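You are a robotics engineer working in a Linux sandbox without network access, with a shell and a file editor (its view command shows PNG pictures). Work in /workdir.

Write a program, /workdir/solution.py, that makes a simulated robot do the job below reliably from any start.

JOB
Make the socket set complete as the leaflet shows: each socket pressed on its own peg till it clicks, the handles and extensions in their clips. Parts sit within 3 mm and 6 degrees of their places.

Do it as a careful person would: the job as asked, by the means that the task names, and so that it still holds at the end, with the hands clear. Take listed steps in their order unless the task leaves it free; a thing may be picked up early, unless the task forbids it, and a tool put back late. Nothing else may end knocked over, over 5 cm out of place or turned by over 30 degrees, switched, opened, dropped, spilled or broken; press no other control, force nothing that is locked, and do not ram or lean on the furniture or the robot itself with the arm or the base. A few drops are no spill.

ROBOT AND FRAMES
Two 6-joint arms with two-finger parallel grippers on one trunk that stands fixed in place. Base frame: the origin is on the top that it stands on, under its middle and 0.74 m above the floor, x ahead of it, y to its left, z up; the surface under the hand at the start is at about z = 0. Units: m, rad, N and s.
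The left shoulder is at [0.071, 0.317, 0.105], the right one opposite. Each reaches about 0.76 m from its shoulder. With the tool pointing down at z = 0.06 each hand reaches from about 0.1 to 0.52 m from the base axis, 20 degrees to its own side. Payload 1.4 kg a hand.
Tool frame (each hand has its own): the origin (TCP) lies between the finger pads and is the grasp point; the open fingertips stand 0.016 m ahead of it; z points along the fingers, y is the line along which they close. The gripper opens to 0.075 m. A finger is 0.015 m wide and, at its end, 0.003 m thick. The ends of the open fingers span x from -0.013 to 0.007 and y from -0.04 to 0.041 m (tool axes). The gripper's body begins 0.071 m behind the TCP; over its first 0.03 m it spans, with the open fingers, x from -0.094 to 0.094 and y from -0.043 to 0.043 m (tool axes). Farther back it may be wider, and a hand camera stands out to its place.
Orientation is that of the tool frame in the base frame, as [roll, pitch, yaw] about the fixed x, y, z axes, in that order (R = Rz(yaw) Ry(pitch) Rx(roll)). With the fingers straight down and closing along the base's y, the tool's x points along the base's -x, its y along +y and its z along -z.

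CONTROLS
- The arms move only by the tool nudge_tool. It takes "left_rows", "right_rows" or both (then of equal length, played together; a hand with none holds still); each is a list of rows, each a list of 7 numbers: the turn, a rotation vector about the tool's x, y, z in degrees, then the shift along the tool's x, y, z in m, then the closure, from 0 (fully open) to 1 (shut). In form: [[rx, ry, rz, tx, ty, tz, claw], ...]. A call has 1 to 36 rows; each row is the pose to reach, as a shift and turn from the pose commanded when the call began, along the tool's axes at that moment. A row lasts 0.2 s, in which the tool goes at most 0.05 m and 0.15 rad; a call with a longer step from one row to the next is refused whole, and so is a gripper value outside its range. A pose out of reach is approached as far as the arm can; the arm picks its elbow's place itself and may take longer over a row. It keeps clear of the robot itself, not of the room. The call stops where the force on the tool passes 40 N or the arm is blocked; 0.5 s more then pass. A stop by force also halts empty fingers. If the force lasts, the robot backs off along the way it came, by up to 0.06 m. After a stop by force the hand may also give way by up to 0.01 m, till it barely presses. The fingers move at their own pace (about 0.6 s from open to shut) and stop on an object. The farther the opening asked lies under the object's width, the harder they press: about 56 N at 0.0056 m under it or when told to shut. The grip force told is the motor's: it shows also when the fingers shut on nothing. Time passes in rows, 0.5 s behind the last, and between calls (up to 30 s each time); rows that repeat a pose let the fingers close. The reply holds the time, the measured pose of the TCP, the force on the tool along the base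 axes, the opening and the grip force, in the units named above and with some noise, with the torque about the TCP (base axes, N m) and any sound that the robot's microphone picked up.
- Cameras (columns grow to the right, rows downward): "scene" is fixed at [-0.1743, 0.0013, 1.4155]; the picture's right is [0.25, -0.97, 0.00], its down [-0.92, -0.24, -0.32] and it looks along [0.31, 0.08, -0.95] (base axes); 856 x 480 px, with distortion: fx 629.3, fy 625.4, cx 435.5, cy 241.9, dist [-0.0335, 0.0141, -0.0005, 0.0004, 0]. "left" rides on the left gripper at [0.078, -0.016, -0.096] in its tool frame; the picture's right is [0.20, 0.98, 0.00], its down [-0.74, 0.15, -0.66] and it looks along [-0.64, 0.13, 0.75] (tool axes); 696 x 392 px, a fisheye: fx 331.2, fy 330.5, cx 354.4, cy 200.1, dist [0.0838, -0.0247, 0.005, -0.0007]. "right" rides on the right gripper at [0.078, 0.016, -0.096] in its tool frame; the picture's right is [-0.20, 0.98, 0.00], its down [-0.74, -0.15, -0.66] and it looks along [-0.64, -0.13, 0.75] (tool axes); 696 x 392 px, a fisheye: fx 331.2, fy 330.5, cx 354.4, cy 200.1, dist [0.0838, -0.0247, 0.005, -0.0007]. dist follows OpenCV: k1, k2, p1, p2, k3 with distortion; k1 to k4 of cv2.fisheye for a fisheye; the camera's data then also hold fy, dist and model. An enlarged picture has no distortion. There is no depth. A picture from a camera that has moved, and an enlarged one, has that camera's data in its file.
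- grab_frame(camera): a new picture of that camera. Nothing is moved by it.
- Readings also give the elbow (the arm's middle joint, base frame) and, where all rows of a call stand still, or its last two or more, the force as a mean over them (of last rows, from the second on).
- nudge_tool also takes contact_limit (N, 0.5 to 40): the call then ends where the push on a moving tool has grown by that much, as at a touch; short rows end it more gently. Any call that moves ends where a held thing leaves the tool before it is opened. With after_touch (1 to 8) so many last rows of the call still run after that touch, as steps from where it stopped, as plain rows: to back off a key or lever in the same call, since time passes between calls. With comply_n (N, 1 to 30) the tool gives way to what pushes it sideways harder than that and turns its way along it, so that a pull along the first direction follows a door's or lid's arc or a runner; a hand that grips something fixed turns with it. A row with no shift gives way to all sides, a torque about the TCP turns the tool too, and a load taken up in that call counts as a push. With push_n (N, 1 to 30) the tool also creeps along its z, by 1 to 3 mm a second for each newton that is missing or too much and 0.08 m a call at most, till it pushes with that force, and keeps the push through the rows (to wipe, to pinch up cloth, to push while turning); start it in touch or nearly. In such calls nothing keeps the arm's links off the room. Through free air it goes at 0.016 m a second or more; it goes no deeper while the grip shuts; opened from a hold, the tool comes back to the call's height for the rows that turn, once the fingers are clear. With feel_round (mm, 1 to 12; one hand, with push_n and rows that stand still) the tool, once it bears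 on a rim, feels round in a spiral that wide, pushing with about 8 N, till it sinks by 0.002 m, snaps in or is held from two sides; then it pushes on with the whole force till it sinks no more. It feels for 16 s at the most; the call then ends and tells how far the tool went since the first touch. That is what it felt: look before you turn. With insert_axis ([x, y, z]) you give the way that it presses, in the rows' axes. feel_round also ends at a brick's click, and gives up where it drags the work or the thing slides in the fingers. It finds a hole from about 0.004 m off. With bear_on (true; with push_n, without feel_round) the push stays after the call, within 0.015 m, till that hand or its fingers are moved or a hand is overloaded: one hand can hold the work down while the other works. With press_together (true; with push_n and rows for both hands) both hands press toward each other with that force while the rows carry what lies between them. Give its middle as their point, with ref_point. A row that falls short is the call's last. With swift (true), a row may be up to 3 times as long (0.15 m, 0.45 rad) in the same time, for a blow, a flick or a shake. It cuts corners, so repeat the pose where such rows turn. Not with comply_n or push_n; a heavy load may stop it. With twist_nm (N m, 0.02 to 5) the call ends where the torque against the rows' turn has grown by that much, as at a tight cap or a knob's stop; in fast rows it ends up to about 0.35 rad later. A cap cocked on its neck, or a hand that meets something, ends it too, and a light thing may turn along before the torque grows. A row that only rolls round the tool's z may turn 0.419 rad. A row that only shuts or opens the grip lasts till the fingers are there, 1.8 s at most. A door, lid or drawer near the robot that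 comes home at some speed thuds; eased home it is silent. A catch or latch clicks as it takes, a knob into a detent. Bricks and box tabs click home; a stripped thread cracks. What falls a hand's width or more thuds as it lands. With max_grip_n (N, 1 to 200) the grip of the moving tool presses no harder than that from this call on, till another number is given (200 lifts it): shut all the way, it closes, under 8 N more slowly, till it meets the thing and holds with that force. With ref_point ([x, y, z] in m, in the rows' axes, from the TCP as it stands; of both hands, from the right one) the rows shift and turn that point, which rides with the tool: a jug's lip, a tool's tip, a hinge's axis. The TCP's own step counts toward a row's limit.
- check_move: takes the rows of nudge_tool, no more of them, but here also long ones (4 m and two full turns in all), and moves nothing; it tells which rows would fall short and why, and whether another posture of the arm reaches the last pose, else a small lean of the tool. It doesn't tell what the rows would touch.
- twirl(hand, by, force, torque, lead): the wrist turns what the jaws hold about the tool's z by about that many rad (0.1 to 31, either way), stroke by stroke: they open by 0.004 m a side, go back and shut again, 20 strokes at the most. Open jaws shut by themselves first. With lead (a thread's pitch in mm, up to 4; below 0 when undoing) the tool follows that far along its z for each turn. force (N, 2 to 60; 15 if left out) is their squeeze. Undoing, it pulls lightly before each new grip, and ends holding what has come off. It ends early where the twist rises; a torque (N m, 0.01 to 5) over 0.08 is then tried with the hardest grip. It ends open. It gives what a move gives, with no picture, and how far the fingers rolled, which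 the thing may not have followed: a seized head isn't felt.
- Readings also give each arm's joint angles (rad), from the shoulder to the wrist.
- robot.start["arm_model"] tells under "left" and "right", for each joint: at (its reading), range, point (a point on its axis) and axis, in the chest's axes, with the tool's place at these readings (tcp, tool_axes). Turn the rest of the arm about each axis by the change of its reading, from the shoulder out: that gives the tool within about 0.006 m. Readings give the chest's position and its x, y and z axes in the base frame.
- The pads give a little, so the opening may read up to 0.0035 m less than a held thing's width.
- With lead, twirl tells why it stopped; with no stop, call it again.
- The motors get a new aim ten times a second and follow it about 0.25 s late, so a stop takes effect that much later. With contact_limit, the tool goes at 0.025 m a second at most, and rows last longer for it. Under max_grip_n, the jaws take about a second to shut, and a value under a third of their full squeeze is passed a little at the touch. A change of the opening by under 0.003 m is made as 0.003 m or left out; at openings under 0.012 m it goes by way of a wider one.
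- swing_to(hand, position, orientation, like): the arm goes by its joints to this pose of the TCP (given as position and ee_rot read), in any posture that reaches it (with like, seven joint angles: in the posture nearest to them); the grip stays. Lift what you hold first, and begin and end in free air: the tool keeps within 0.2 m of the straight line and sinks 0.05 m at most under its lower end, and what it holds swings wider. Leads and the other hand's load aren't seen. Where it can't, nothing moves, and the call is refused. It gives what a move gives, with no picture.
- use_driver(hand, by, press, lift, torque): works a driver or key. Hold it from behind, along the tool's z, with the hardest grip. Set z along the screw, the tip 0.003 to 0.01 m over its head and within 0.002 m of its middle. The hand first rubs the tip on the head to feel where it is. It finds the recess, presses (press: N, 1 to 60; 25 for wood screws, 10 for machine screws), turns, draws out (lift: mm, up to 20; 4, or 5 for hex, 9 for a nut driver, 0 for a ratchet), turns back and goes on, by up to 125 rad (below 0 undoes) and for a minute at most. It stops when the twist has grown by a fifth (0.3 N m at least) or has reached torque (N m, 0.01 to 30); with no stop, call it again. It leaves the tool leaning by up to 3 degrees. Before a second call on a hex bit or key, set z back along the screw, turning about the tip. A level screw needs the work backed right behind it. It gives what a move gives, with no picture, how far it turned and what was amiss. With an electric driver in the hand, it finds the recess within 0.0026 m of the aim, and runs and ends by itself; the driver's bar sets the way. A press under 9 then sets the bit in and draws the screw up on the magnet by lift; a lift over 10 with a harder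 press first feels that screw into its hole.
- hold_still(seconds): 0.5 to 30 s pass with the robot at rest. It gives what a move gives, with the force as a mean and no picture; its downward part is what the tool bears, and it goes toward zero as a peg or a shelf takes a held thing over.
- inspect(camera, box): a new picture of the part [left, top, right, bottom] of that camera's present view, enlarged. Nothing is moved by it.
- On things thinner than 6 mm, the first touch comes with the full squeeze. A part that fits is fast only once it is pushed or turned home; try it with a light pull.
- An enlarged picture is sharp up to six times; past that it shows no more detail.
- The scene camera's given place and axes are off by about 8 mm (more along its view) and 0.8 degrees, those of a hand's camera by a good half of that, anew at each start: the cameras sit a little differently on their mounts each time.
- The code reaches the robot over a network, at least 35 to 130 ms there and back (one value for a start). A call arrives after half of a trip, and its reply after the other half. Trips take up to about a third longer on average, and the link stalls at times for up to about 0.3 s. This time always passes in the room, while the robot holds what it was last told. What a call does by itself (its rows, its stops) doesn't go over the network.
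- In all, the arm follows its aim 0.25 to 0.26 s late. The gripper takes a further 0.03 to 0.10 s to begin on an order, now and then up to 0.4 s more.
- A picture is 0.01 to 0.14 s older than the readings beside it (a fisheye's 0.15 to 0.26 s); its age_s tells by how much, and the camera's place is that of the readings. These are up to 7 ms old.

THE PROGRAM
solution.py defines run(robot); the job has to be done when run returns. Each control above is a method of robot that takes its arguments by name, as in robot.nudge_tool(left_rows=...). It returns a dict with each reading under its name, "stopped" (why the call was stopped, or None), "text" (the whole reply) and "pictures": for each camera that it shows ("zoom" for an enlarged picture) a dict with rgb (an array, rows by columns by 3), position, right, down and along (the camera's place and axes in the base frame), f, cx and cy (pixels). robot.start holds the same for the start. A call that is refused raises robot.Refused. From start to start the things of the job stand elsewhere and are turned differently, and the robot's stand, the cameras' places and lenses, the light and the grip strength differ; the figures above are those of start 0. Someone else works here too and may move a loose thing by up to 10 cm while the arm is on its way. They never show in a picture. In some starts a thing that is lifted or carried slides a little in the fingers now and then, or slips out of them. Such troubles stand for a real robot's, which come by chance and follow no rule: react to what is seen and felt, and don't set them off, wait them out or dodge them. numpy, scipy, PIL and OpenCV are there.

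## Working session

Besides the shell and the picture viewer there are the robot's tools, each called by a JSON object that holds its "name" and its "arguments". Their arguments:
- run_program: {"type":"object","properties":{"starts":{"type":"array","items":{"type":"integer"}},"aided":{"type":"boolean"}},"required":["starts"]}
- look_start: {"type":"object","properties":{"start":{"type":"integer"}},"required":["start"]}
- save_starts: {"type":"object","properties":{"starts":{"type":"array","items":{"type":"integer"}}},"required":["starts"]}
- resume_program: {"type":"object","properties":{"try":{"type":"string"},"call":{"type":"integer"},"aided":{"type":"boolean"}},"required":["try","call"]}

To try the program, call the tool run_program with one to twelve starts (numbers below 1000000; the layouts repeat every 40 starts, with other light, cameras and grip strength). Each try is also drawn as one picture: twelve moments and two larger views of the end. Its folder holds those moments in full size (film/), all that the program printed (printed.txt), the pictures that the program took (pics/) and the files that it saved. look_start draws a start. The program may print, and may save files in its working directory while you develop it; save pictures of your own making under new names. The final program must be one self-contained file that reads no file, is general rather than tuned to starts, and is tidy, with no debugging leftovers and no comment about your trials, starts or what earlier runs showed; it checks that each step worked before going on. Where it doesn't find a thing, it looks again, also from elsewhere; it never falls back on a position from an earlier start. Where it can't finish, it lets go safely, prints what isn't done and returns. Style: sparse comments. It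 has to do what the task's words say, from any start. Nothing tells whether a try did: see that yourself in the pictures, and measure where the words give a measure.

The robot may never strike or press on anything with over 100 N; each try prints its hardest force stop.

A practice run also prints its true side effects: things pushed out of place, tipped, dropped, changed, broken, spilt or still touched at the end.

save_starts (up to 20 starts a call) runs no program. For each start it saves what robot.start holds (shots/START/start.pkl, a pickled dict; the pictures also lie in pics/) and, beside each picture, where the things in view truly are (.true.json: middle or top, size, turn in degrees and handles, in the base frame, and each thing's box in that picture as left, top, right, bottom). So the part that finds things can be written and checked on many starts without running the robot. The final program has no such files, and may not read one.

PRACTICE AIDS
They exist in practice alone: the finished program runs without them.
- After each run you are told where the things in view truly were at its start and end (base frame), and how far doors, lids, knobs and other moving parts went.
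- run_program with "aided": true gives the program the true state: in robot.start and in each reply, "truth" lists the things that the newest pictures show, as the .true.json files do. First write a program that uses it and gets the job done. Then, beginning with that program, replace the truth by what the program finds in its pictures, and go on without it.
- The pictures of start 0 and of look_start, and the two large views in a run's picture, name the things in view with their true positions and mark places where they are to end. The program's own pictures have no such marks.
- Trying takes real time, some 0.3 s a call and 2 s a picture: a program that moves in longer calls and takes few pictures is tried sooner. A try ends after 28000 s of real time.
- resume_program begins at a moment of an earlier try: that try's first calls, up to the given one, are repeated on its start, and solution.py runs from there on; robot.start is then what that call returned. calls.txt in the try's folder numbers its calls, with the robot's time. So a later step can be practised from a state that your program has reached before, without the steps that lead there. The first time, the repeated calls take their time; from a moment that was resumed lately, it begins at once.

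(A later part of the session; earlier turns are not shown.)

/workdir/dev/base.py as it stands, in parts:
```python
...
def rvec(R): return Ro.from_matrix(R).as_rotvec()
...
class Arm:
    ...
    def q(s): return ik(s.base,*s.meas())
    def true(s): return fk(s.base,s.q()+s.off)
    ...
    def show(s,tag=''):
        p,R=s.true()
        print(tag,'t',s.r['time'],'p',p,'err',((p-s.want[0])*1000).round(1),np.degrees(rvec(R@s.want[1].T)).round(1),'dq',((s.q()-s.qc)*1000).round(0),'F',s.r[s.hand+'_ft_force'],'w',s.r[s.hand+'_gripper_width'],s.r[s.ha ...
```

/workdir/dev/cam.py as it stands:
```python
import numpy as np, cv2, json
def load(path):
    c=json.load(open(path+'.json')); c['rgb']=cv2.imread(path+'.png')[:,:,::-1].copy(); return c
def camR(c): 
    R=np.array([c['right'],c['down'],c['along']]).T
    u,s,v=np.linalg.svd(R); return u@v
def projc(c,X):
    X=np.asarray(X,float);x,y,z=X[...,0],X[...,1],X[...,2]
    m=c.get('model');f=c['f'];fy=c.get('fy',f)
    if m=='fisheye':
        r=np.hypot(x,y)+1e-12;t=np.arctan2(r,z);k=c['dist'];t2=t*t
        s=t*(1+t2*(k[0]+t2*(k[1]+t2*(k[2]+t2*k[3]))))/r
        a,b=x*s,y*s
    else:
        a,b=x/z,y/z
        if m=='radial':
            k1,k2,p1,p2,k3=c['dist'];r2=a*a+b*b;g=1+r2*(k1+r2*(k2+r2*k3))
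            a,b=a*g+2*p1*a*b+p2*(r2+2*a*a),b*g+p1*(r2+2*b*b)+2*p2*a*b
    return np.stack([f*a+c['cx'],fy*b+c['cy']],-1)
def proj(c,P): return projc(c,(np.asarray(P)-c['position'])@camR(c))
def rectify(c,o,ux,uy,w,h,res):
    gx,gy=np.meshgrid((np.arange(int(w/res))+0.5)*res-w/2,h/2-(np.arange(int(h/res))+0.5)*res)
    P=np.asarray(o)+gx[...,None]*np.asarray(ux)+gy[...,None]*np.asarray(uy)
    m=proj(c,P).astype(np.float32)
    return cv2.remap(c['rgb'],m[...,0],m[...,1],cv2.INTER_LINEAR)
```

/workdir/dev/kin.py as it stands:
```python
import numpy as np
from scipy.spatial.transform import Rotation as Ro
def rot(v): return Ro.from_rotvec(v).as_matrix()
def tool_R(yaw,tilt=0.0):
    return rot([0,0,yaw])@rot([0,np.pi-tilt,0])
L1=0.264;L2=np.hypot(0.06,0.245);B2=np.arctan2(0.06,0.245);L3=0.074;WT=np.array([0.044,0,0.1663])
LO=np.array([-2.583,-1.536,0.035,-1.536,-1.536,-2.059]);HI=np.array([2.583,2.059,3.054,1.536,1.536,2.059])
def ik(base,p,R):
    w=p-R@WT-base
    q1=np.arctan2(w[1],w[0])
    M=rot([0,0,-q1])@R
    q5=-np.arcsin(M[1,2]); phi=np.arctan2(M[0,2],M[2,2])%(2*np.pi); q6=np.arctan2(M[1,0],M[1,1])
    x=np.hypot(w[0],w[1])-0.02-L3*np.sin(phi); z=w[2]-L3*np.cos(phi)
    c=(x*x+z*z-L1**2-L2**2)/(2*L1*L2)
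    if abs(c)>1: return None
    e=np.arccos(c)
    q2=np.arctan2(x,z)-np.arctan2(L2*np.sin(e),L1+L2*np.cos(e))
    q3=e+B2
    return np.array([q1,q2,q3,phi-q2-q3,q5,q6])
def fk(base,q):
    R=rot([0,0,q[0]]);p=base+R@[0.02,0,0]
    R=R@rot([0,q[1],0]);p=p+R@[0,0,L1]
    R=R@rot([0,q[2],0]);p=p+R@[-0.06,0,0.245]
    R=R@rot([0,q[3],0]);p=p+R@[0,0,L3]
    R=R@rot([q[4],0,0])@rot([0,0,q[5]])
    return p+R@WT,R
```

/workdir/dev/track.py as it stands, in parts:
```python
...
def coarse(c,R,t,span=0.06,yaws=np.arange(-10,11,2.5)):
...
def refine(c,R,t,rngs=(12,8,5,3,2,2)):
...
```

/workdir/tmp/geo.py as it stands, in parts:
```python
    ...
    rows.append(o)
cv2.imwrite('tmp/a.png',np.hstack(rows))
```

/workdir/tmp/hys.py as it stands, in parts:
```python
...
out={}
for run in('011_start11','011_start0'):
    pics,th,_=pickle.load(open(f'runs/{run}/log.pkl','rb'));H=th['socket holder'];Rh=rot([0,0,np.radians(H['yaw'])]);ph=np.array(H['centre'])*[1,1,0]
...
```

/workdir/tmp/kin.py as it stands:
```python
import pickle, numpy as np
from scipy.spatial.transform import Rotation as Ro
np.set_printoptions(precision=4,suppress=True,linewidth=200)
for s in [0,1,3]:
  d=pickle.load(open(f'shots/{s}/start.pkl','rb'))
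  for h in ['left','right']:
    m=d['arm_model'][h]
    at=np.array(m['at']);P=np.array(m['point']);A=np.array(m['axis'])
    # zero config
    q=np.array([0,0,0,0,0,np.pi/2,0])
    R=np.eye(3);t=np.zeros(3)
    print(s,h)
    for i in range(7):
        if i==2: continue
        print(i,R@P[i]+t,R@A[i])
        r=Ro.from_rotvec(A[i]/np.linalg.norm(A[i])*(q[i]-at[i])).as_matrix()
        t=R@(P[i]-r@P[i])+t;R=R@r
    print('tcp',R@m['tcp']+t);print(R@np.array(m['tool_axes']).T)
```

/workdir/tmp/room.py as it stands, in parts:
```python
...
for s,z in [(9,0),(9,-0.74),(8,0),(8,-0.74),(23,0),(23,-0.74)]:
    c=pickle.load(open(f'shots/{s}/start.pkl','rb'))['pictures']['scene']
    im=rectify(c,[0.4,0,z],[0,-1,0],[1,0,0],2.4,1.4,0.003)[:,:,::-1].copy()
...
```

```bash
cd /workdir; cat > tmp/cal1.py <<'E'
import sys;sys.path.insert(0,'dev')
import pickle,numpy as np
from cam import *;from kin import *;import track
from scipy.spatial.transform import Rotation as Ro
out={}
for run in sys.argv[1:]:
    pics,th,_=pickle.load(open(f'runs/{run}/log.pkl','rb'));H=th['socket holder'];Rh=rot([0,0,np.radians(H['yaw'])]);ph=np.array(H['centre'])*[1,1,0]
    for _,h,r,qc,g in pics:
        c=g['pictures'][h];b=np.array([0.06,0.3 if h=='left' else -0.3,0.105])
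        Rc=camR(c);_,R,t=track.coarse(c,Rc.T@Rh,Rc.T@(ph-c['position']))
        try:R,t,inf=track.refine(c,R,t,(20,12,8,5,3,2,2))
        except Exception as e: continue
        p=np.array(r[h+'_position']);Rt=Ro.from_euler('xyz',r[h+'_ee_rot']).as_matrix();q=ik(b,p,Rt)
        out.setdefault((run,h),[]).append(dict(q=q,qc=qc,R=R,t=t,b=b,n=inf['n'],tot=inf['tot'],rms=inf['rms'],H=inf['H'],hold=np.r_[ph[:2],np.radians(H['yaw'])],mR=Rt.T@Rc,mt=Rt.T@(c['position']-p)))
pickle.dump(out,open('tmp/cal.pkl','wb'))
for k,v in out.items(): print(k,[(x['n'],round(x['n']/max(x['tot'],1),1)) for x in v])
E
python tmp/cal1.py 012_start3 012_start7
```

```text
('012_start3', 'left') [(995, 0.9), (922, 0.8), (734, 0.8), (320, 0.6), (808, 0.8), (1033, 0.9), (600, 0.8), (997, 0.8), (1027, 0.8), (1065, 0.9), (870, 0.8), (839, 0.9), (1123, 0.9), (936, 0.8), (998, 0.8), (992, 0.9), (968, 0.9), (885, 0.8), (1074, 0.9), (935, 0.9), (1103, 0.9), (984, 0.9), (423, 0.9), (1002, 0.9), (1078, 0.9), (1038, 0.9), (949, 0.9), (493, 0.8), (684, 0.8), (497, 0.7), (971, 0.9), (474, 0.9), (721, 0.9), (697, 0.8), (704, 0.8), (1050, 0.8), (783, 0.9), (640, 0.8), (906, 0.8), (705, 0.9), (968, 0.8), (1040, 0.9), (1023, 0.8), (427, 0.9), (383, 0.6)]
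('012_start3', 'right') [(1149, 0.9), (895, 0.8), (1109, 0.9), (972, 0.9), (675, 0.8), (820, 0.9), (980, 0.9), (812, 1.0), (661, 0.8), (810, 1.0), (957, 0.9), (1024, 0.9), (834, 1.0), (851, 1.0), (1052, 0.9), (416, 0.8), (1113, 0.9), (936, 0.8), (833, 0.9), (614, 0.9), (1014, 0.9), (905, 0.9), (387, 1.0), (793, 1.0), (965, 0.8), (709, 0.8), (660, 0.9), (779, 0.9), (972, 0.8), (893, 0.8), (975, 0.8), (1019, 0.9), (1133, 0.9), (681, 0.9), (1175, 0.9), (952, 0.9), (970, 0.8), (798, 0.9), (835, 0.9), (865, 0.9), (861, 0.9), (282, 0.9), (974, 0.9), (477, 1.0), (748, 1.0)]
('012_start7', 'left') [(1041, 0.9), (1124, 1.0), (1045, 1.0), (1057, 0.8), (827, 0.8), (1006, 0.9), (898, 1.0), (818, 0.9), (630, 0.9), (1262, 0.9), (779, 0.9), (957, 1.0), (1140, 0.9), (1222, 1.0), (773, 0.9), (721, 0.9), (1127, 0.9), (1014, 0.9), (791, 0.9), (983, 0.9), (1240, 0.9), (1240, 0.9), (1005, 1.0), (896, 1.0), (1144, 1.0), (1140, 1.0), (916, 0.9), (1085, 0.9), (923, 0.9), (1284, 1.0), (730, 0.9), (1125, 0.9), (1221, 0.9), (1104, 0.9), (948, 1.0), (1245, 0.9), (1271, 0.9), (1165, 0.9), (1028, 0.9), (1061, 0.9), (348, 1.0), (534, 0.9), (1241, 0.9), (389, 0.5), (1150, 0.9)]
('012_start7', 'right') [(1091, 0.9), (1135, 0.9), (875, 0.9), (1131, 0.9), (1021, 0.9), (714, 0.9), (1151, 0.9), (958, 0.9), (980, 0.9), (678, 0.9), (660, 0.7), (969, 0.8), (1015, 0.9), (1221, 0.9), (817, 1.0), (1004, 0.9), (969, 0.8), (731, 1.0), (1029, 0.9), (996, 0.9), (700, 0.9), (1063, 0.9), (857, 0.9), (1053, 0.9), (1013, 0.9), (597, 0.9), (1110, 0.9), (942, 0.8), (920, 0.9), (886, 0.9), (376, 0.8), (804, 0.9), (563, 0.9), (701, 0.9), (1198, 0.9), (1136, 0.9), (966, 1.0), (1025, 0.9), (1050, 0.9), (1197, 0.9), (961, 1.0), (1108, 1.0), (982, 0.8), (932, 0.9), (465, 0.9)]
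```

```bash
cd /workdir; cat > tmp/cal2.py <<'E'
import sys;sys.path.insert(0,'dev')
import pickle,numpy as np
from kin import *;from base import rvec
from scipy.optimize import least_squares
np.set_printoptions(precision=1,suppress=True,linewidth=220)
def chain(b,q):
    R=rot([0,0,q[0]]);A=[R[:,2]];O=[b];p=b+R@[0.02,0,0]
    A.append(R[:,1]);O.append(p);R=R@rot([0,q[1],0]);p=p+R@[0,0,L1]
    A.append(R[:,1]);O.append(p);R=R@rot([0,q[2],0]);p=p+R@[-0.06,0,0.245]
    A.append(R[:,1]);O.append(p);R=R@rot([0,q[3],0]);p=p+R@[0,0,L3]
    A.append(R[:,0]);O.append(p);R=R@rot([q[4],0,0]);A.append(R[:,2]);O.append(p);R=R@rot([0,0,q[5]])
    return np.array(A),np.array(O),p+R@WT,R
def grav(b,q):
    A,O,p,R=chain(b,q);ms=[(1,(O[1]+O[2])/2,1.2),(2,(O[2]+O[3])/2,1.0),(3,O[4],0.4),(5,p+R@[-0.03,0,-0.095],0.8)]
    return np.array([sum(np.cross(c-O[j],[0,0,-9.8*m])@A[j] for k,c,m in ms if k>=j) for j in range(6)])
data=pickle.load(open('tmp/cal.pkl','rb'))
F={'lash':lambda d:np.tanh((d['q']-d['qc'])/0.003),'gain':lambda d:d['q']-[0,0.3,1.3,1.3,0,0],'sag':lambda d:d['g'],'gl':lambda d:np.tanh(d['g']/0.05),'sin':lambda d:np.sin(d['q']),'cos':lambda d:np.cos(d['q']),'sin2':lambda d:np.sin(2*d['q']),'cos2':lambda d:np.cos(2*d['q'])}
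for key,D in data.items():
    D=[d for d in D if d['n']>500 and d['n']/d['tot']>0.75]
    for d in D:d['g']=grav(d['b'],d['q'])
    print(key,len(D))
    for fs in eval(sys.argv[1]):
        X=[np.array([np.ones(6)]+[F[f](d) for f in fs]) for d in D];k=len(fs)+1
        def res(v):
            W=v[10:].reshape(k,6);out=[]
            for d,x in zip(D,X):
                p,R=fk(d['b'],d['q']+(W*x).sum(0));Rc=R@d['mR']@rot(v[3:6]);pc=p+R@(d['mt']+v[:3])
                Rh=rot([0,0,d['hold'][2]+v[8]]);ph=np.r_[d['hold'][:2]+v[6:8],v[9]]
                Ro_=Rh@d['R'].T;po=ph-Ro_@d['t'];l=Rc.T@(p-pc)
                out.append(np.r_[(po+Ro_@l-p)/1e-3,rvec(Ro_@Rc.T)/5e-3])
            return np.r_[np.ravel(out),v[:3]/4e-3,v[3:6]/8e-3,v[6:8]/5e-4,v[8]/5e-3,v[9]/3e-3,v[10:16]/0.05,v[16:]/0.02]
        s=least_squares(res,np.zeros(10+6*k),loss='soft_l1');r=s.fun[:6*len(D)].reshape(-1,6)*[1,1,1,5,5,5]
        print(' ',fs,'rms',r.std(0),'mount',s.x[:6]*1e3,'hold',s.x[6:10]*1e3)
        if len(sys.argv)>2:
            for f,w in zip(['off']+fs,s.x[10:].reshape(k,6)):print('      ',f,w*1e3)
E
python tmp/cal2.py "[[],['lash'],['lash','gain'],['lash','sag'],['lash','sin','cos'],['lash','sag','gl','gain']]"
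```

```text
('012_start3', 'left') 38
  [] rms [1.  1.1 0.9 4.  5.8 6.5] mount [ 4.6  0.9 -4.1 -2.4 -3.2 -2.2] hold [-0.6  7.7 17.2 -0.5]
  ['lash'] rms [0.7 0.8 0.7 3.1 3.  2.7] mount [ 4.6  1.4 -4.4 -4.  -2.9 -2.2] hold [-0.6  7.1 13.3  0.3]
  ['lash', 'gain'] rms [0.5 0.7 0.7 3.2 2.2 3.2] mount [ 5.1  1.2 -4.7 -6.4 -3.6 -2.6] hold [-0.5  4.1 10.3 -1.8]
  ['lash', 'sag'] rms [0.7 0.7 0.6 3.  2.6 2.6] mount [ 5.   1.4 -2.  -4.7 -3.  -2.3] hold [-0.6  6.4 12.3 -1.2]
  ['lash', 'sin', 'cos'] rms [0.5 0.7 0.6 3.7 2.3 3.2] mount [ 5.   1.3 -4.6 -6.6 -3.2 -2.3] hold [-0.5  2.8  8.8 -3.5]
  ['lash', 'sag', 'gl', 'gain'] rms [0.5 0.6 0.6 3.3 2.3 3.1] mount [ 5.3  1.2 -3.7 -3.8 -2.7 -2. ] hold [-0.5  1.4  7.1 -6.1]
('012_start3', 'right') 41
  [] rms [0.5 0.7 0.9 5.4 4.4 6.7] mount [-7.1 -1.4  4.5 -5.5  0.4  2.6] hold [ 8.   0.4 -9.6  5.2]
  ['lash'] rms [0.4 0.4 0.7 4.5 3.4 2.7] mount [-7.  -1.4  6.1 -5.6  1.   3.2] hold [  9.3   0.4 -10.8   5.5]
  ['lash', 'gain'] rms [0.4 0.4 0.6 4.4 3.5 2.5] mount [-7.  -1.4  6.2 -5.2  1.3  3.5] hold [ 8.7  0.4 -9.8  5.2]
  ['lash', 'sag'] rms [0.4 0.5 0.6 4.5 3.2 2.7] mount [-6.9 -1.4  7.  -5.1  1.2  3.3] hold [  9.    0.4 -11.2   2.8]
  ['lash', 'sin', 'cos'] rms [0.4 0.4 0.6 4.4 3.5 2.5] mount [-7.  -1.4  6.2 -5.1  1.3  3.5] hold [ 8.7  0.4 -9.6  5.2]
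  ['lash', 'sag', 'gl', 'gain'] rms [0.4 0.4 0.6 4.4 3.1 2.5] mount [-6.8 -1.4  6.6 -3.9  1.2  3.3] hold [  8.6   0.4 -10.    1.4]
('012_start7', 'left') 43
  [] rms [0.7 1.4 1.2 6.6 5.  7.3] mount [ 5.5 -1.1 -4.3  4.1  3.2  4.5] hold [-12.7   2.2   8.5   6.3]
  ['lash'] rms [0.5 0.8 1.1 5.9 3.5 2.9] mount [ 5.7 -1.2 -3.9  2.6  3.   3.8] hold [-11.9   1.8   9.7   7.6]
  ['lash', 'gain'] rms [0.6 0.7 1.1 5.4 3.1 3.2] mount [ 6.  -1.1 -1.8  1.1  2.9  3.8] hold [-10.8   1.7   9.9   5.3]
  ['lash', 'sag'] rms [0.5 0.8 0.9 4.9 3.2 2.9] mount [ 6.  -1.1 -0.7  2.9  3.3  4.2] hold [-10.9   1.7   8.8   4.5]
  ['lash', 'sin', 'cos'] rms [0.6 0.7 1.1 5.4 2.9 3.3] mount [ 6.  -1.1 -1.7  1.2  2.9  3.8] hold [-10.5   1.6  10.4   4.3]
  ['lash', 'sag', 'gl', 'gain'] rms [0.5 0.7 0.9 4.7 3.2 3.3] mount [ 6.2 -1.1 -1.3  5.6  3.6  4.4] hold [-9.1  1.4 11.4  0.5]
('012_start7', 'right') 42
  [] rms [0.9 1.1 2.  5.5 5.7 6.7] mount [ 1.5  0.3 -2.   3.9 -7.7 -4.1] hold [21.3  0.5  7.2 10. ]
  ['lash'] rms [0.7 0.9 1.7 5.3 5.  3.9] mount [ 1.7  0.5 -0.9  2.9 -7.5 -4.2] hold [22.4  0.5  4.9  7.3]
  ['lash', 'gain'] rms [0.7 0.7 1.5 4.3 5.1 3.7] mount [ 1.8  0.4  1.4  0.9 -6.3 -3.6] hold [17.6  0.4 15.3  5.9]
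  ['lash', 'sag'] rms [0.7 0.9 1.5 4.3 4.6 3.9] mount [ 2.   0.4  1.9  3.3 -7.4 -4.2] hold [22.3  0.5  5.1  4.2]
  ['lash', 'sin', 'cos'] rms [0.7 0.7 1.5 4.3 5.1 3.8] mount [ 1.8  0.4  1.4  0.9 -6.2 -3.6] hold [17.7  0.4 15.1  5.8]
  ['lash', 'sag', 'gl', 'gain'] rms [0.6 0.8 1.5 3.9 4.9 3.7] mount [ 2.   0.4  1.8  2.5 -6.2 -3.6] hold [18.3  0.4 13.6  0.7]
```

```bash
cd /workdir; cat > tmp/cal3.py <<'E'
import sys;sys.path.insert(0,'dev')
import pickle,numpy as np
from kin import *;from base import rvec
from scipy.optimize import least_squares
np.set_printoptions(precision=1,suppress=True,linewidth=220)
src=open('tmp/cal2.py').read();exec(src[src.index('def chain'):src.index('for key,D')])
def fk2(b,q,g):
    R=rot(np.r_[g[3:5],0])@rot([0,0,q[0]]);p=b+g[:3]+R@[0.02+g[5],g[6],0]
    R=R@rot([g[11],0,0])@rot([0,q[1],0]);p=p+R@[0,0,L1+g[7]]
    R=R@rot([g[12],0,g[13]])@rot([0,q[2],0]);p=p+R@[-0.06,0,0.245+g[8]]
    R=R@rot([g[14],0,g[15]])@rot([0,q[3],0]);p=p+R@[g[10],0,L3+g[9]]
    R=R@rot([q[4],0,0])@rot([0,0,q[5]])
    return p+R@WT,R
G={'none':[],'xyz':[0,1,2],'tilt':[3,4],'base':[0,1,2,3,4],'len':[5,6,7,8,9,10],'all':list(range(16))}
for key,D in data.items():
    D=[d for d in D if d['n']>500 and d['n']/d['tot']>0.75]
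    for d in D:d['g']=grav(d['b'],d['q'])
    print(key,len(D))
    for gn,fs in eval(sys.argv[1]):
        X=[np.array([np.ones(6)]+[F[f](d) for f in fs]) for d in D];k=len(fs)+1;gi=G[gn]
        def res(v):
            W=v[6:6+6*k].reshape(k,6);out=[];g=np.zeros(16);g[gi]=v[6+6*k:]
            for d,x in zip(D,X):
                p,R=fk2(d['b'],d['q']+(W*x).sum(0),g);Rc=R@d['mR']@rot(v[3:6]);pc=p+R@(d['mt']+v[:3])
                Rh=rot([0,0,d['hold'][2]]);ph=np.r_[d['hold'][:2],0.002]
                Ro_=Rh@d['R'].T;po=ph-Ro_@d['t'];l=Rc.T@(p-pc)
                out.append(np.r_[(po+Ro_@l-p)/1e-3,rvec(Ro_@Rc.T)/3e-3])
            return np.r_[np.ravel(out),v[:3]/4e-3,v[3:6]/8e-3,v[6:12]/0.05,v[12:]/0.02]
        s=least_squares(res,np.zeros(6+6*k+len(gi)));r=s.fun[:6*len(D)].reshape(-1,6)*[1,1,1,3,3,3]
        print(' ',gn,fs,'rms',r.std(0),'mount',s.x[:6]*1e3,'geo',s.x[6+6*k:]*1e3)
        if len(sys.argv)>2:
            for f,w in zip(['off']+fs,s.x[6:6+6*k].reshape(k,6)):print('      ',f,w*1e3)
E
python tmp/cal3.py "[(g,['lash']) for g in ('none','xyz','base','len','all')]"
```

```text
('012_start3', 'left') 38
  none ['lash'] rms [1.  1.6 1.5 3.8 2.5 2.7] mount [ 2.   3.  -6.4 -2.9 -4.2 -2.6] geo []
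  xyz ['lash'] rms [0.6 0.7 0.6 2.9 3.  2.7] mount [ 4.9  1.7 -6.1 -4.4 -3.6 -1.6] geo [ 9.1 -6.4 -4.4]
  base ['lash'] rms [0.5 0.7 0.5 2.5 2.7 2.7] mount [ 5.2  1.5 -6.2 -7.6 -3.3 -1.2] geo [ 9.  -6.6 -3.4 14.  13. ]
  len ['lash'] rms [0.8 1.  0.6 3.  2.8 2.6] mount [ 5.1  2.1  2.8 -4.1 -3.2 -1.7] geo [ 11.2   3.1  -0.6  -0.8 -10.7   2.2]
  all ['lash'] rms [0.4 0.6 0.4 2.4 2.2 2.5] mount [ 5.5  1.5 -5.1 -7.3 -3.2 -1.1] geo [ 8.6 -8.  -3.5  9.3 11.5  1.1  0.2 -0.1 -0.7 -3.9  1.8  2.8 -0.9  8.   2.1  3. ]
('012_start3', 'right') 41
  none ['lash'] rms [1.  2.  2.2 4.4 3.8 3.7] mount [-6.  -1.   1.5 -5.8  0.5  4.9] geo []
  xyz ['lash'] rms [0.4 0.5 0.7 4.5 3.1 2.7] mount [-7.1 -1.5  6.5 -5.5  1.1  3.4] geo [-9.2 -3.9 -6. ]
  base ['lash'] rms [0.5 0.5 0.5 2.7 3.1 2.2] mount [-7.3 -1.6  6.6 -3.8  2.2  4.2] geo [ -8.5  -4.5  -5.8  -3.  -12.6]
  len ['lash'] rms [0.9 2.  0.6 4.7 3.  3.5] mount [-6.5 -1.  -1.1 -5.6  0.3  3.7] geo [-11.4  -2.4  -3.1   0.4   3.7   0.2]
  all ['lash'] rms [0.4 0.4 0.4 2.7 2.9 2.1] mount [-7.2 -1.5  6.9 -3.8  2.1  3.9] geo [ -8.   -4.   -5.   -2.4 -11.9  -2.9  -1.6  -0.7   1.1  -2.6   0.6  -4.6   2.1  -3.4   0.3  -0.5]
('012_start7', 'left') 43
  none ['lash'] rms [1.5 2.5 2.5 6.7 4.5 3.5] mount [ 4.5  0.3 -4.8  3.8 -0.7 -0.1] geo []
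  xyz ['lash'] rms [0.6 0.7 1.1 5.8 3.4 2.7] mount [ 5.8 -1.1 -4.2  2.4  2.7  3.5] geo [16.3 -1.2 -9.8]
  base ['lash'] rms [0.5 0.5 0.5 3.2 3.5 2.6] mount [ 5.7 -1.  -3.7  3.6  2.7  2.8] geo [ 18.6   0.8  -9.1  -2.7 -25.5]
  len ['lash'] rms [0.8 2.3 0.9 5.8 3.9 3.3] mount [ 5.8 -0.2  1.9  2.7  0.9  1.7] geo [ 15.5   4.1  -6.2  -1.  -14.7   3.7]
  all ['lash'] rms [0.5 0.5 0.5 2.9 3.1 2.4] mount [ 5.7 -1.  -3.1  3.5  3.   3.1] geo [ 19.1  -0.3  -8.2  -0.3 -25.   -2.3  -1.9  -0.6   0.6  -2.1   0.1 -10.2  -0.9   8.1   2.7   2. ]
('012_start7', 'right') 42
  none ['lash'] rms [2.  3.1 3.9 9.8 8.9 4.3] mount [  3.3   2.1  -1.    1.  -13.9  -9. ] geo []
  xyz ['lash'] rms [0.7 1.  1.6 5.1 4.7 4. ] mount [ 1.5  0.2 -1.   3.  -6.4 -4.1] geo [-26.4   1.   -8.3]
  base ['lash'] rms [0.5 0.5 0.5 3.2 2.9 2.9] mount [ 1.5  0.1 -0.2  4.1 -5.  -3.8] geo [-22.7  -2.8  -2.8 -17.5 -21.3]
  len ['lash'] rms [1.3 3.3 1.5 5.8 4.9 4.2] mount [ 2.1  1.7 -8.   3.3 -7.3 -5.6] geo [-11.4  14.5   4.6  -5.2  12.3   5.5]
  all ['lash'] rms [0.4 0.4 0.6 3.1 2.5 2.7] mount [ 1.5  0.2 -0.2  4.4 -4.7 -3.7] geo [-22.3  -2.2  -1.3 -20.2 -20.   -2.   -1.1  -1.5   1.2  -1.3   0.   -1.1  -1.5  -8.8  -0.6   8.8]
```

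```bash
cd /workdir; python tmp/cal3.py "[('base',['lash']),('base',['lash','sag','gl','gain'])]" v
```

```text
('012_start3', 'left') 38
  base ['lash'] rms [0.5 0.7 0.5 2.5 2.7 2.7] mount [ 5.2  1.5 -6.2 -7.6 -3.3 -1.2] geo [ 9.  -6.6 -3.4 14.  13. ]
       off [  2.6  -3.  -17.5  64.8 -23.7 100. ]
       lash [3.5 2.  0.8 3.3 4.6 6.7]
  base ['lash', 'sag', 'gl', 'gain'] rms [0.5 0.6 0.5 2.2 2.5 2.5] mount [ 5.6  1.4 -4.9 -6.2 -3.6 -1.4] geo [ 9.  -6.7 -3.3  5.5  5.4]
       off [ -2.    8.  -36.1  65.9 -22.6 100.3]
       lash [3.3 2.1 0.9 2.6 3.7 6.3]
       sag [-0.  -0.3  4.5 -1.6  9.4  0.2]
       gl [-0.   1.3 -5.8  2.4  1.9 -1.7]
       gain [-5.8  5.7  0.3 -5.5 -0.9 -2.3]
('012_start3', 'right') 41
  base ['lash'] rms [0.5 0.5 0.5 2.7 3.1 2.2] mount [-7.3 -1.6  6.6 -3.8  2.2  4.2] geo [ -8.5  -4.5  -5.8  -3.  -12.6]
       off [  0.2   6.3 -13.4 -25.8 -15.4  48. ]
       lash [3.4 1.2 0.9 2.1 3.6 6.1]
  base ['lash', 'sag', 'gl', 'gain'] rms [0.4 0.4 0.4 2.1 2.4 2. ] mount [-7.  -1.6  8.4 -2.7  2.3  4.2] geo [ -8.5  -4.5   0.3  -2.5 -14.8]
       off [  0.7  10.8   6.7 -43.9 -15.   48. ]
       lash [3.3 0.6 0.7 1.9 3.2 5.4]
       sag [ 0.  -0.9 -0.5 17.3 -5.6 -0.1]
       gl [0.  1.7 1.1 0.4 2.5 1.1]
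       gain [-1.   6.5 -1.7 11.1 -2.4 -1.2]
('012_start7', 'left') 43
  base ['lash'] rms [0.5 0.5 0.5 3.2 3.5 2.6] mount [ 5.7 -1.  -3.7  3.6  2.7  2.8] geo [ 18.6   0.8  -9.1  -2.7 -25.5]
       off [ 3.1 18.5 -3.  85.4  6.  18.3]
       lash [3.1 1.9 1.8 3.6 3.5 6.6]
  base ['lash', 'sag', 'gl', 'gain'] rms [0.5 0.5 0.5 2.3 2.9 2.3] mount [ 6.2 -1.  -1.1  4.8  3.2  3.4] geo [ 17.9   0.6  -4.3  -4.5 -24.4]
       off [ 2.9 25.2 -9.7 74.7  4.8 19.5]
       lash [2.9 1.9 1.6 2.7 2.9 5.7]
       sag [ 0.  -1.5  3.7  9.   6.2 -0.2]
       gl [-0.   4.  -1.5  0.7  2.9  0.3]
       gain [-1.5  9.  -2.7  1.4  1.7 -1.7]
('012_start7', 'right') 42
  base ['lash'] rms [0.5 0.5 0.5 3.2 2.9 2.9] mount [ 1.5  0.1 -0.2  4.1 -5.  -3.8] geo [-22.7  -2.8  -2.8 -17.5 -21.3]
       off [ -3.1  12.8  -6.  -89.2 -19.7  28.3]
       lash [3.  0.6 1.2 2.2 3.3 5.4]
  base ['lash', 'sag', 'gl', 'gain'] rms [0.3 0.5 0.5 2.2 2.7 2.7] mount [ 1.7  0.3  1.9  3.2 -4.9 -3.4] geo [-23.   -2.7   1.7 -13.  -22.9]
       off [  -1.6   15.9   -3.8 -100.4  -17.9   28.1]
       lash [ 2.8 -0.1  0.4  1.6  2.7  5. ]
       sag [-0.  -0.6  3.   3.5 -5.9 -0.5]
       gl [-0.   2.5 -0.6  1.8  1.2 -1.7]
       gain [-1.6 -1.1 -8.3 -0.4 -9.5 -0.5]
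```

```bash
cd /workdir; python - <<'E'
import sys;sys.path.insert(0,'dev')
import pickle,json,numpy as np,cv2
from cam import *;from kin import *
ims=[]
B=set()
for s in range(40):
    st=pickle.load(open(f'shots/{s}/start.pkl','rb'))
    m=st['arm_model'];B.add((tuple(np.round(np.array(m['left']['joints'][0]['point'] if 'joints' in m['left'] else 0),3)) if False else str(st['chest position'])))
print(B, st['arm_model']['left'])
for s in (0,3,7,11,13,25,29,15,4):
    st=pickle.load(open(f'shots/{s}/start.pkl','rb'));c=st['pictures']['scene']
    import glob
    t=json.load(open(glob.glob(f'shots/{s}/pics/*scene.true.json')[0]));t=t if isinstance(t,list) else list(t.values())[0]
    H=[x for x in t if x['name']=='socket holder'][0];R=rot([0,0,np.radians(H['yaw'])])
    im=rectify(c,np.array(H['centre'])*[1,1,0]+R[:,1]*0.15,R[:,0],R[:,1],0.7,0.6,0.00125)[:,:,::-1].copy()
    cv2.putText(im,f"{s} {H['yaw']}",(5,20),0,0.6,(0,255,255),1);ims.append(im)
cv2.imwrite('tmp/a.png',np.vstack([np.hstack(ims[i:i+3]) for i in range(0,9,3)]))
E
```

```text
{'[-0.0, -0.0, 0.1049]', '[-0.0, -0.0002, 0.1052]', '[0.0002, 0.0001, 0.1049]', '[0.0001, 0.0, 0.105]', '[0.0, 0.0002, 0.1051]', '[0.0, 0.0001, 0.105]', '[-0.0001, -0.0002, 0.1052]', '[0.0001, -0.0, 0.105]', '[0.0001, -0.0, 0.1049]', '[-0.0002, -0.0001, 0.105]', '[-0.0001, 0.0, 0.1051]', '[0.0001, -0.0002, 0.1049]', '[-0.0001, 0.0001, 0.1049]', '[-0.0001, 0.0002, 0.105]', '[-0.0, 0.0001, 0.1049]', '[0.0001, 0.0002, 0.105]', '[0.0, -0.0001, 0.1051]', '[-0.0, 0.0001, 0.105]', '[-0.0, -0.0001, 0.1049]', '[0.0001, 0.0001, 0.1049]', '[-0.0, -0.0001, 0.1051]', '[-0.0001, -0.0002, 0.105]', '[-0.0001, -0.0002, 0.1048]', '[-0.0002, 0.0001, 0.105]', '[-0.0002, -0.0001, 0.1052]', '[-0.0001, -0.0001, 0.105]', '[-0.0001, -0.0001, 0.1051]', '[0.0002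, -0.0001, 0.105]', '[-0.0, 0.0001, 0.1051]', '[-0.0001, 0.0, 0.105]', '[0.0, 0.0001, 0.1053]', '[-0.0, -0.0003, 0.1048]', '[-0.0001, -0.0, 0.1051]', '[-0.0, 0.0001, 0.1052]'} {'at': [-0.98786, 0.41469, 0.0, 1.38335, 1.34408, 1.58057, -0.97459], 'range': [[-2.58309, 3.01942], [-1.53589, 2.05949], [0.0, 0.0], [0.03491, 3.05433], [-1.53589, 1.53589], [0.03491, 3.10669], [-2.05949, 2.05949]], 'point': [[0.06, 0.3, -0.0409], [0.071, 0.3167, 0.0], [0.071, 0.3167, 0.0], [0.1296, 0.4055, 0.2417], [0.2684, 0.616, 0.245], [0.2901, 0.649, 0.1709], [0.2681, 0.6162, 0.1357]], 'axis': [[0.0, 0.0, -1.0], [-0.8348, 0.5505, 0.0], [0.0, 0.0, 0.0], [-0.8348, 0.5505, 0.0], [-0.8348, 0.5505, 0.0], [0.5505, 0.8348, -0.0004], [0.0083, -0.0051, 1.0]], 'slides': [False, False, False, False, False, False, False], 'tcp': [0.223, 0.6163, 0.005], 'tool_axes': [[-0.9999, -0.0132, 0.0083], [-0.0132, 0.9999, 0.0052], [-0.0083, 0.0051, -1.0]]}Traceback (most recent call last):
  File "<stdin>", line 14, in <module>
TypeError: 'float' object is not iterable
```

View /workdir/tmp/a.png

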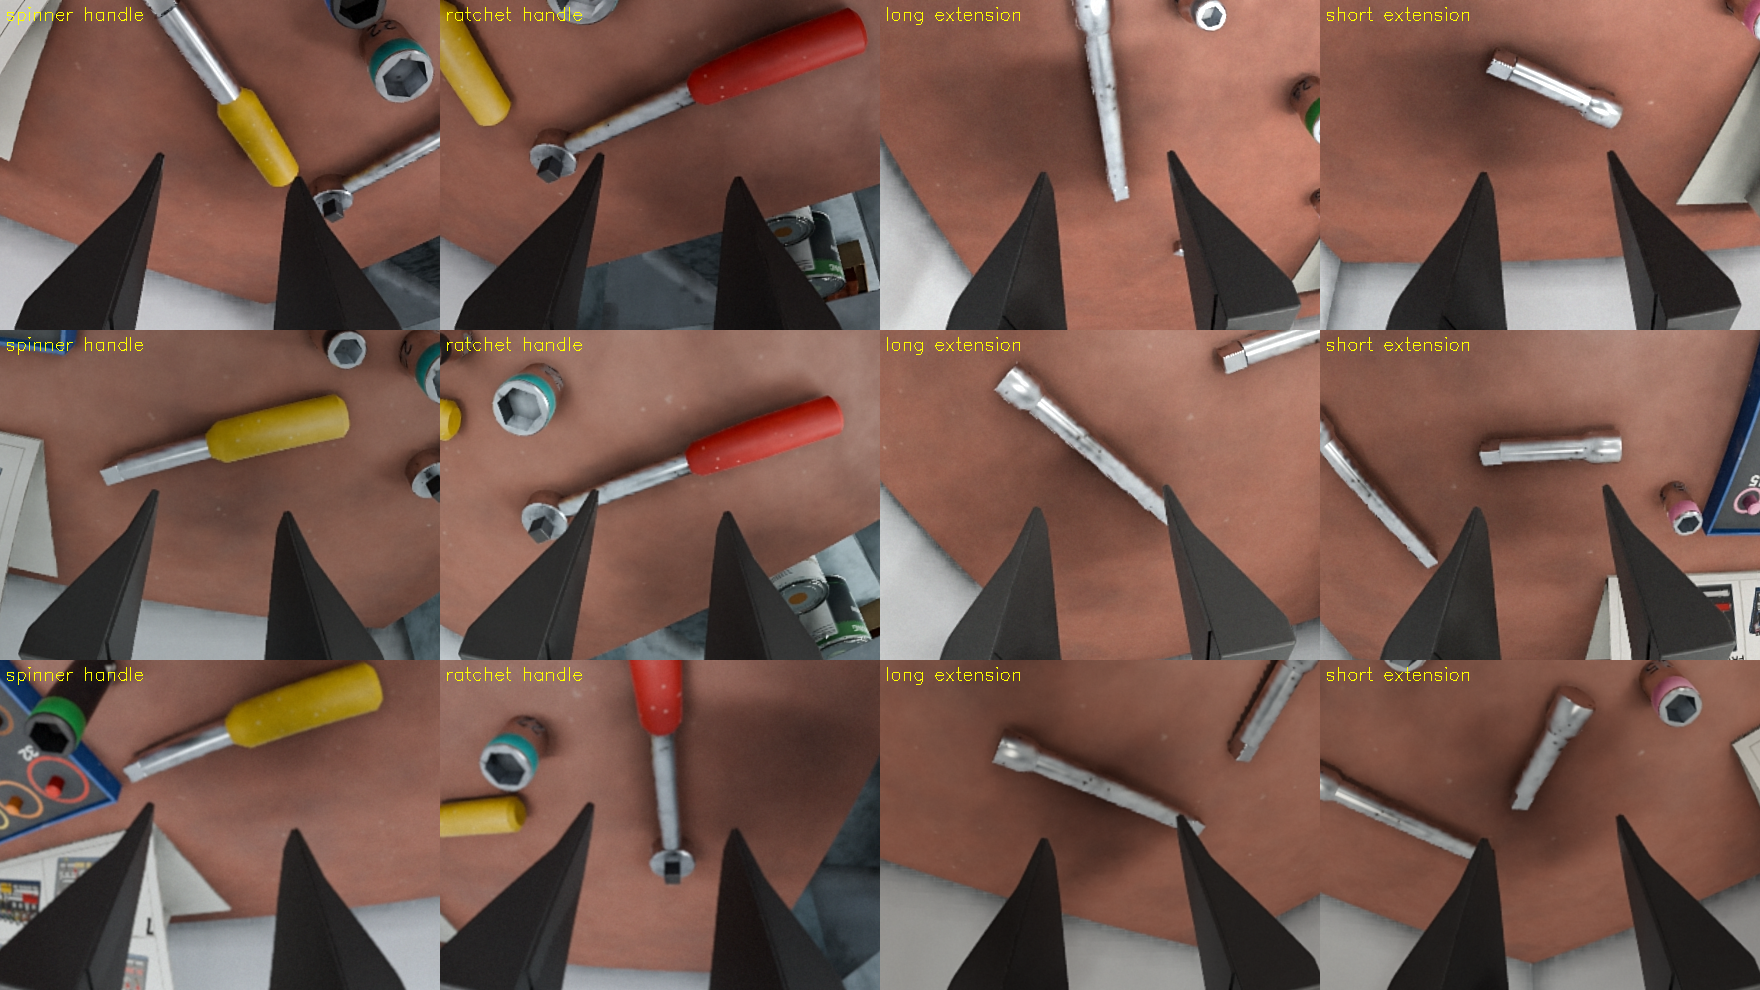

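```bash
cd /workdir; cat > tmp/tr.py <<'E'
import json,glob
def truth(s):
    t=json.load(open(glob.glob(f'/workdir/shots/{s}/pics/*scene.true.json')[0]))
    t=[v for v in t.values() if isinstance(v,list) and v and isinstance(v[0],dict)][0]
    return {x['name']:x for x in t}
E
python - <<'E'
import sys;sys.path[:0]=['dev','tmp']
import pickle,json,numpy as np,cv2
from cam import *;from kin import *;from tr import truth
ims=[]
for s in (0,3,7,11,13,25,29,15,4):
    st=pickle.load(open(f'shots/{s}/start.pkl','rb'));c=st['pictures']['scene']
    H=truth(s)['socket holder'];R=rot([0,0,np.radians(H['yaw'])])
    im=rectify(c,np.array(H['centre'])*[1,1,0]+R[:,1]*0.15,R[:,0],R[:,1],0.7,0.6,0.00175)[:,:,::-1].copy()
    cv2.putText(im,f"{s} {H['yaw']}",(5,20),0,0.6,(0,255,255),1);ims.append(im)
cv2.imwrite('tmp/a.png',np.vstack([np.hstack(ims[i:i+3]) for i in range(0,9,3)]))
E
```

```text
(no output)
```

View /workdir/tmp/a.png

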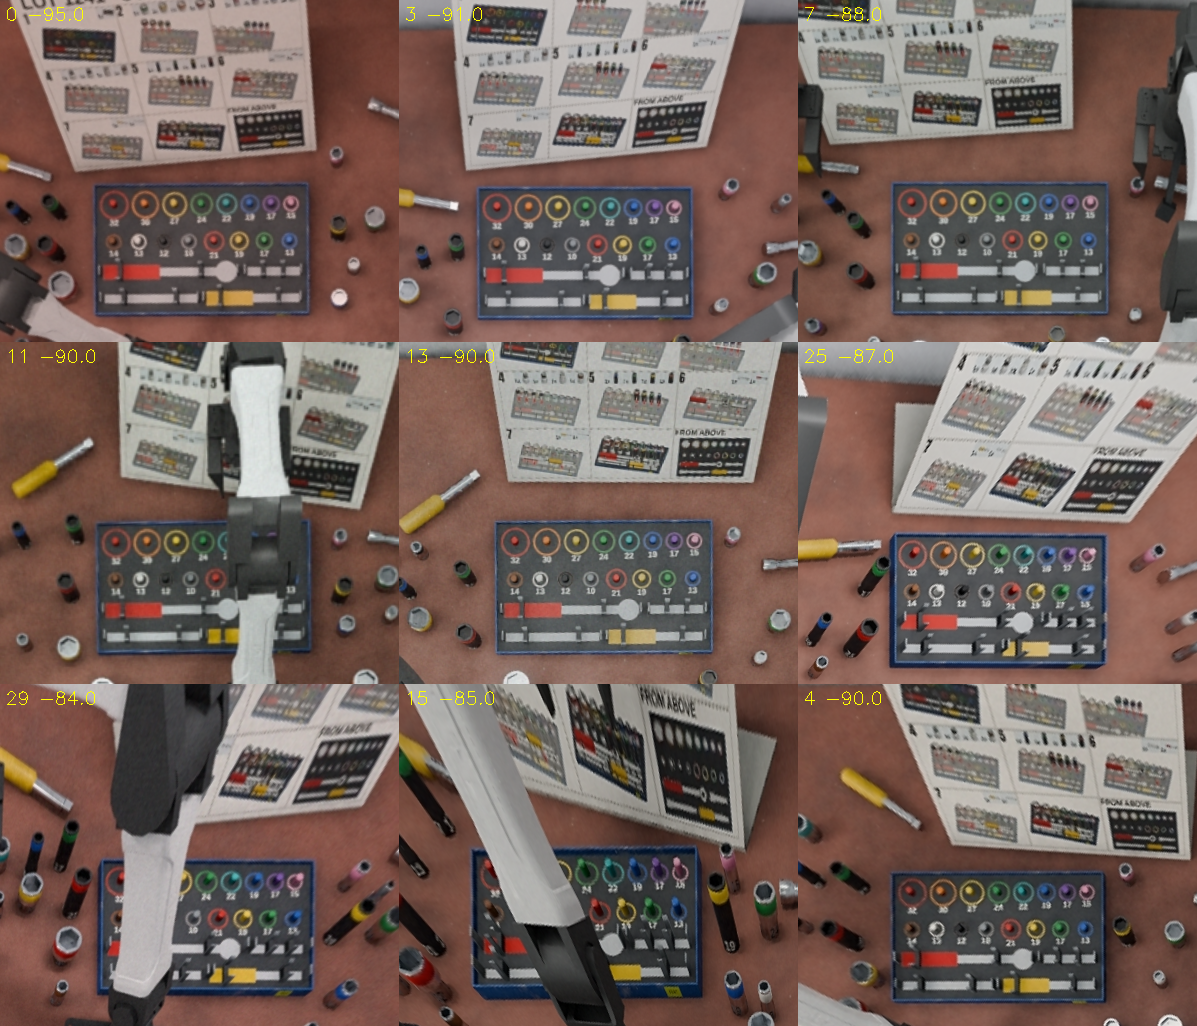

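```bash
cd /workdir; cat > tmp/stiff.py <<'E'
import sys;sys.path.insert(0,'dev')
import pickle,numpy as np
from kin import *
from scipy.spatial.transform import Rotation as Ro
np.set_printoptions(precision=3,suppress=True,linewidth=220)
src=open('tmp/cal2.py').read();exec(src[src.index('def chain'):src.index('data=')])
for run in('011_start11','011_start0','012_start3','012_start7'):
  pics=pickle.load(open(f'runs/{run}/log.pkl','rb'))[0]
  for hand in('left','right'):
    T=[];E=[];G=[]
    for _,h,r,qc,g in pics:
        if h!=hand: continue
        b=np.array([0.06,0.3 if h=='left' else -0.3,0.105])
        q=ik(b,np.array(r[h+'_position']),Ro.from_euler('xyz',r[h+'_ee_rot']).as_matrix())
        A,O,p,R=chain(b,q);F=np.array(r[h+'_ft_force']);M=np.array(r[h+'_ft_torque'])
        T.append((np.cross(A,p-O)@F+A@M));E.append(q-qc);G.append(grav(b,q))
    if not T: continue
    T=np.array(T);E=np.array(E);G=np.array(G)
    k=[np.polyfit(E[:,j],T[:,j],1) for j in range(6)]
    print(run,hand,'k',np.array(k)[:,0],'c',np.array(k)[:,1],'res',np.array([np.std(T[:,j]-np.polyval(k[j],E[:,j])) for j in range(6)]),'E',np.abs(E).mean(0)*1e3,E.mean(0)*1e3)
print(r['text'])
E
python tmp/stiff.py
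```

```text
011_start11 right k [ 37.311  -4.236 101.983 -13.103   7.622   6.051] c [ 0.037 -0.177  0.076 -0.078  0.055 -0.001] res [0.174 0.31  0.721 0.672 0.131 0.052] E [3.192 9.201 5.187 6.13  7.887 5.242] [-2.118 -2.003 -3.041 -1.249 -6.651 -3.934]
011_start0 left k [36.314  2.82  88.552  3.902  8.436  5.146] c [-0.033 -0.147  0.358 -0.047  0.056 -0.011] res [0.157 0.336 0.6   0.561 0.119 0.046] E [2.859 7.792 8.233 7.013 4.804 3.584] [-1.731 -0.913 -6.261  0.966  1.58   1.663]
012_start3 left k [ 60.598 -54.412 140.449 -47.167  -2.904   8.828] c [-0.072  0.319 -0.459  0.208  0.005  0.034] res [0.442 0.476 0.943 1.828 0.123 0.23 ] E [ 4.644 20.902 18.296 17.361 12.671 13.168] [ 0.277 -2.151  6.682 -4.64   2.352  0.704]
012_start3 right k [ 49.22  -34.299 112.465 -50.831   2.289   4.549] c [ 0.042  0.179 -0.148  0.08  -0.058  0.007] res [0.327 0.369 0.479 1.075 0.261 0.187] E [ 7.673 14.247 16.773 11.205 12.749 14.015] [1.335 1.657 2.628 0.524 1.33  1.831]
012_start7 left k [ 37.345 -34.628 123.382 -67.05    0.957   8.536] c [-0.096  0.31   0.088  0.242  0.03  -0.033] res [0.327 0.45  0.699 1.136 0.189 0.217] E [ 5.662 19.214 16.55  15.318 12.789 14.176] [-0.221  1.187  1.984 -0.22  -0.764 -0.647]
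012_start7 right k [ 50.164 -35.386 120.699  -8.376  -1.608   3.812] c [-0.04   0.178 -0.169  0.499  0.04  -0.07 ] res [0.382 0.505 0.599 1.486 0.238 0.219] E [ 7.329 17.049 17.508 12.23  10.907 13.381] [-0.01  -3.459  6.655  1.018  0.143 -0.86 ]
time: 477.3
left_position: [0.2313, 0.3009, 0.1496]
left_ee_rot: [3.14, 0.033, 3.133]
left_ft_force: [0.5, -0.3, -0.6]
left_ft_torque: [0.04, -0.01, -0.03]
left_gripper_width: 0.003
left_grasp_force: 0.0
left_joint angles: [0.0, -0.243, 0.0, 1.934, 1.417, 1.573, -0.009]
left_elbow: [0.0168, 0.2998, 0.3609]
right_position: [0.3569, -0.0013, 0.1424]
right_ee_rot: [-2.938, 0.504, -1.316]
right_ft_force: [-6.7, -4.2, -4.7]
right_ft_torque: [-0.09, 0.03, -0.06]
right_gripper_width: 0.0036
right_grasp_force: 0.0
right_joint angles: [0.742, 0.264, 0.0, 1.496, 0.946, 1.241, -0.958]
right_elbow: [0.1251, -0.2398, 0.36]
right joints allow a turn about the tool's z of: [3.142, -1.047]
chest position: [0.0002, -0.0001, 0.105]
chest axes: [[1.0, 0.0, 0.0], [0.0, 1.0, 0.0], [0.0, 0.0, 1.0]]
```

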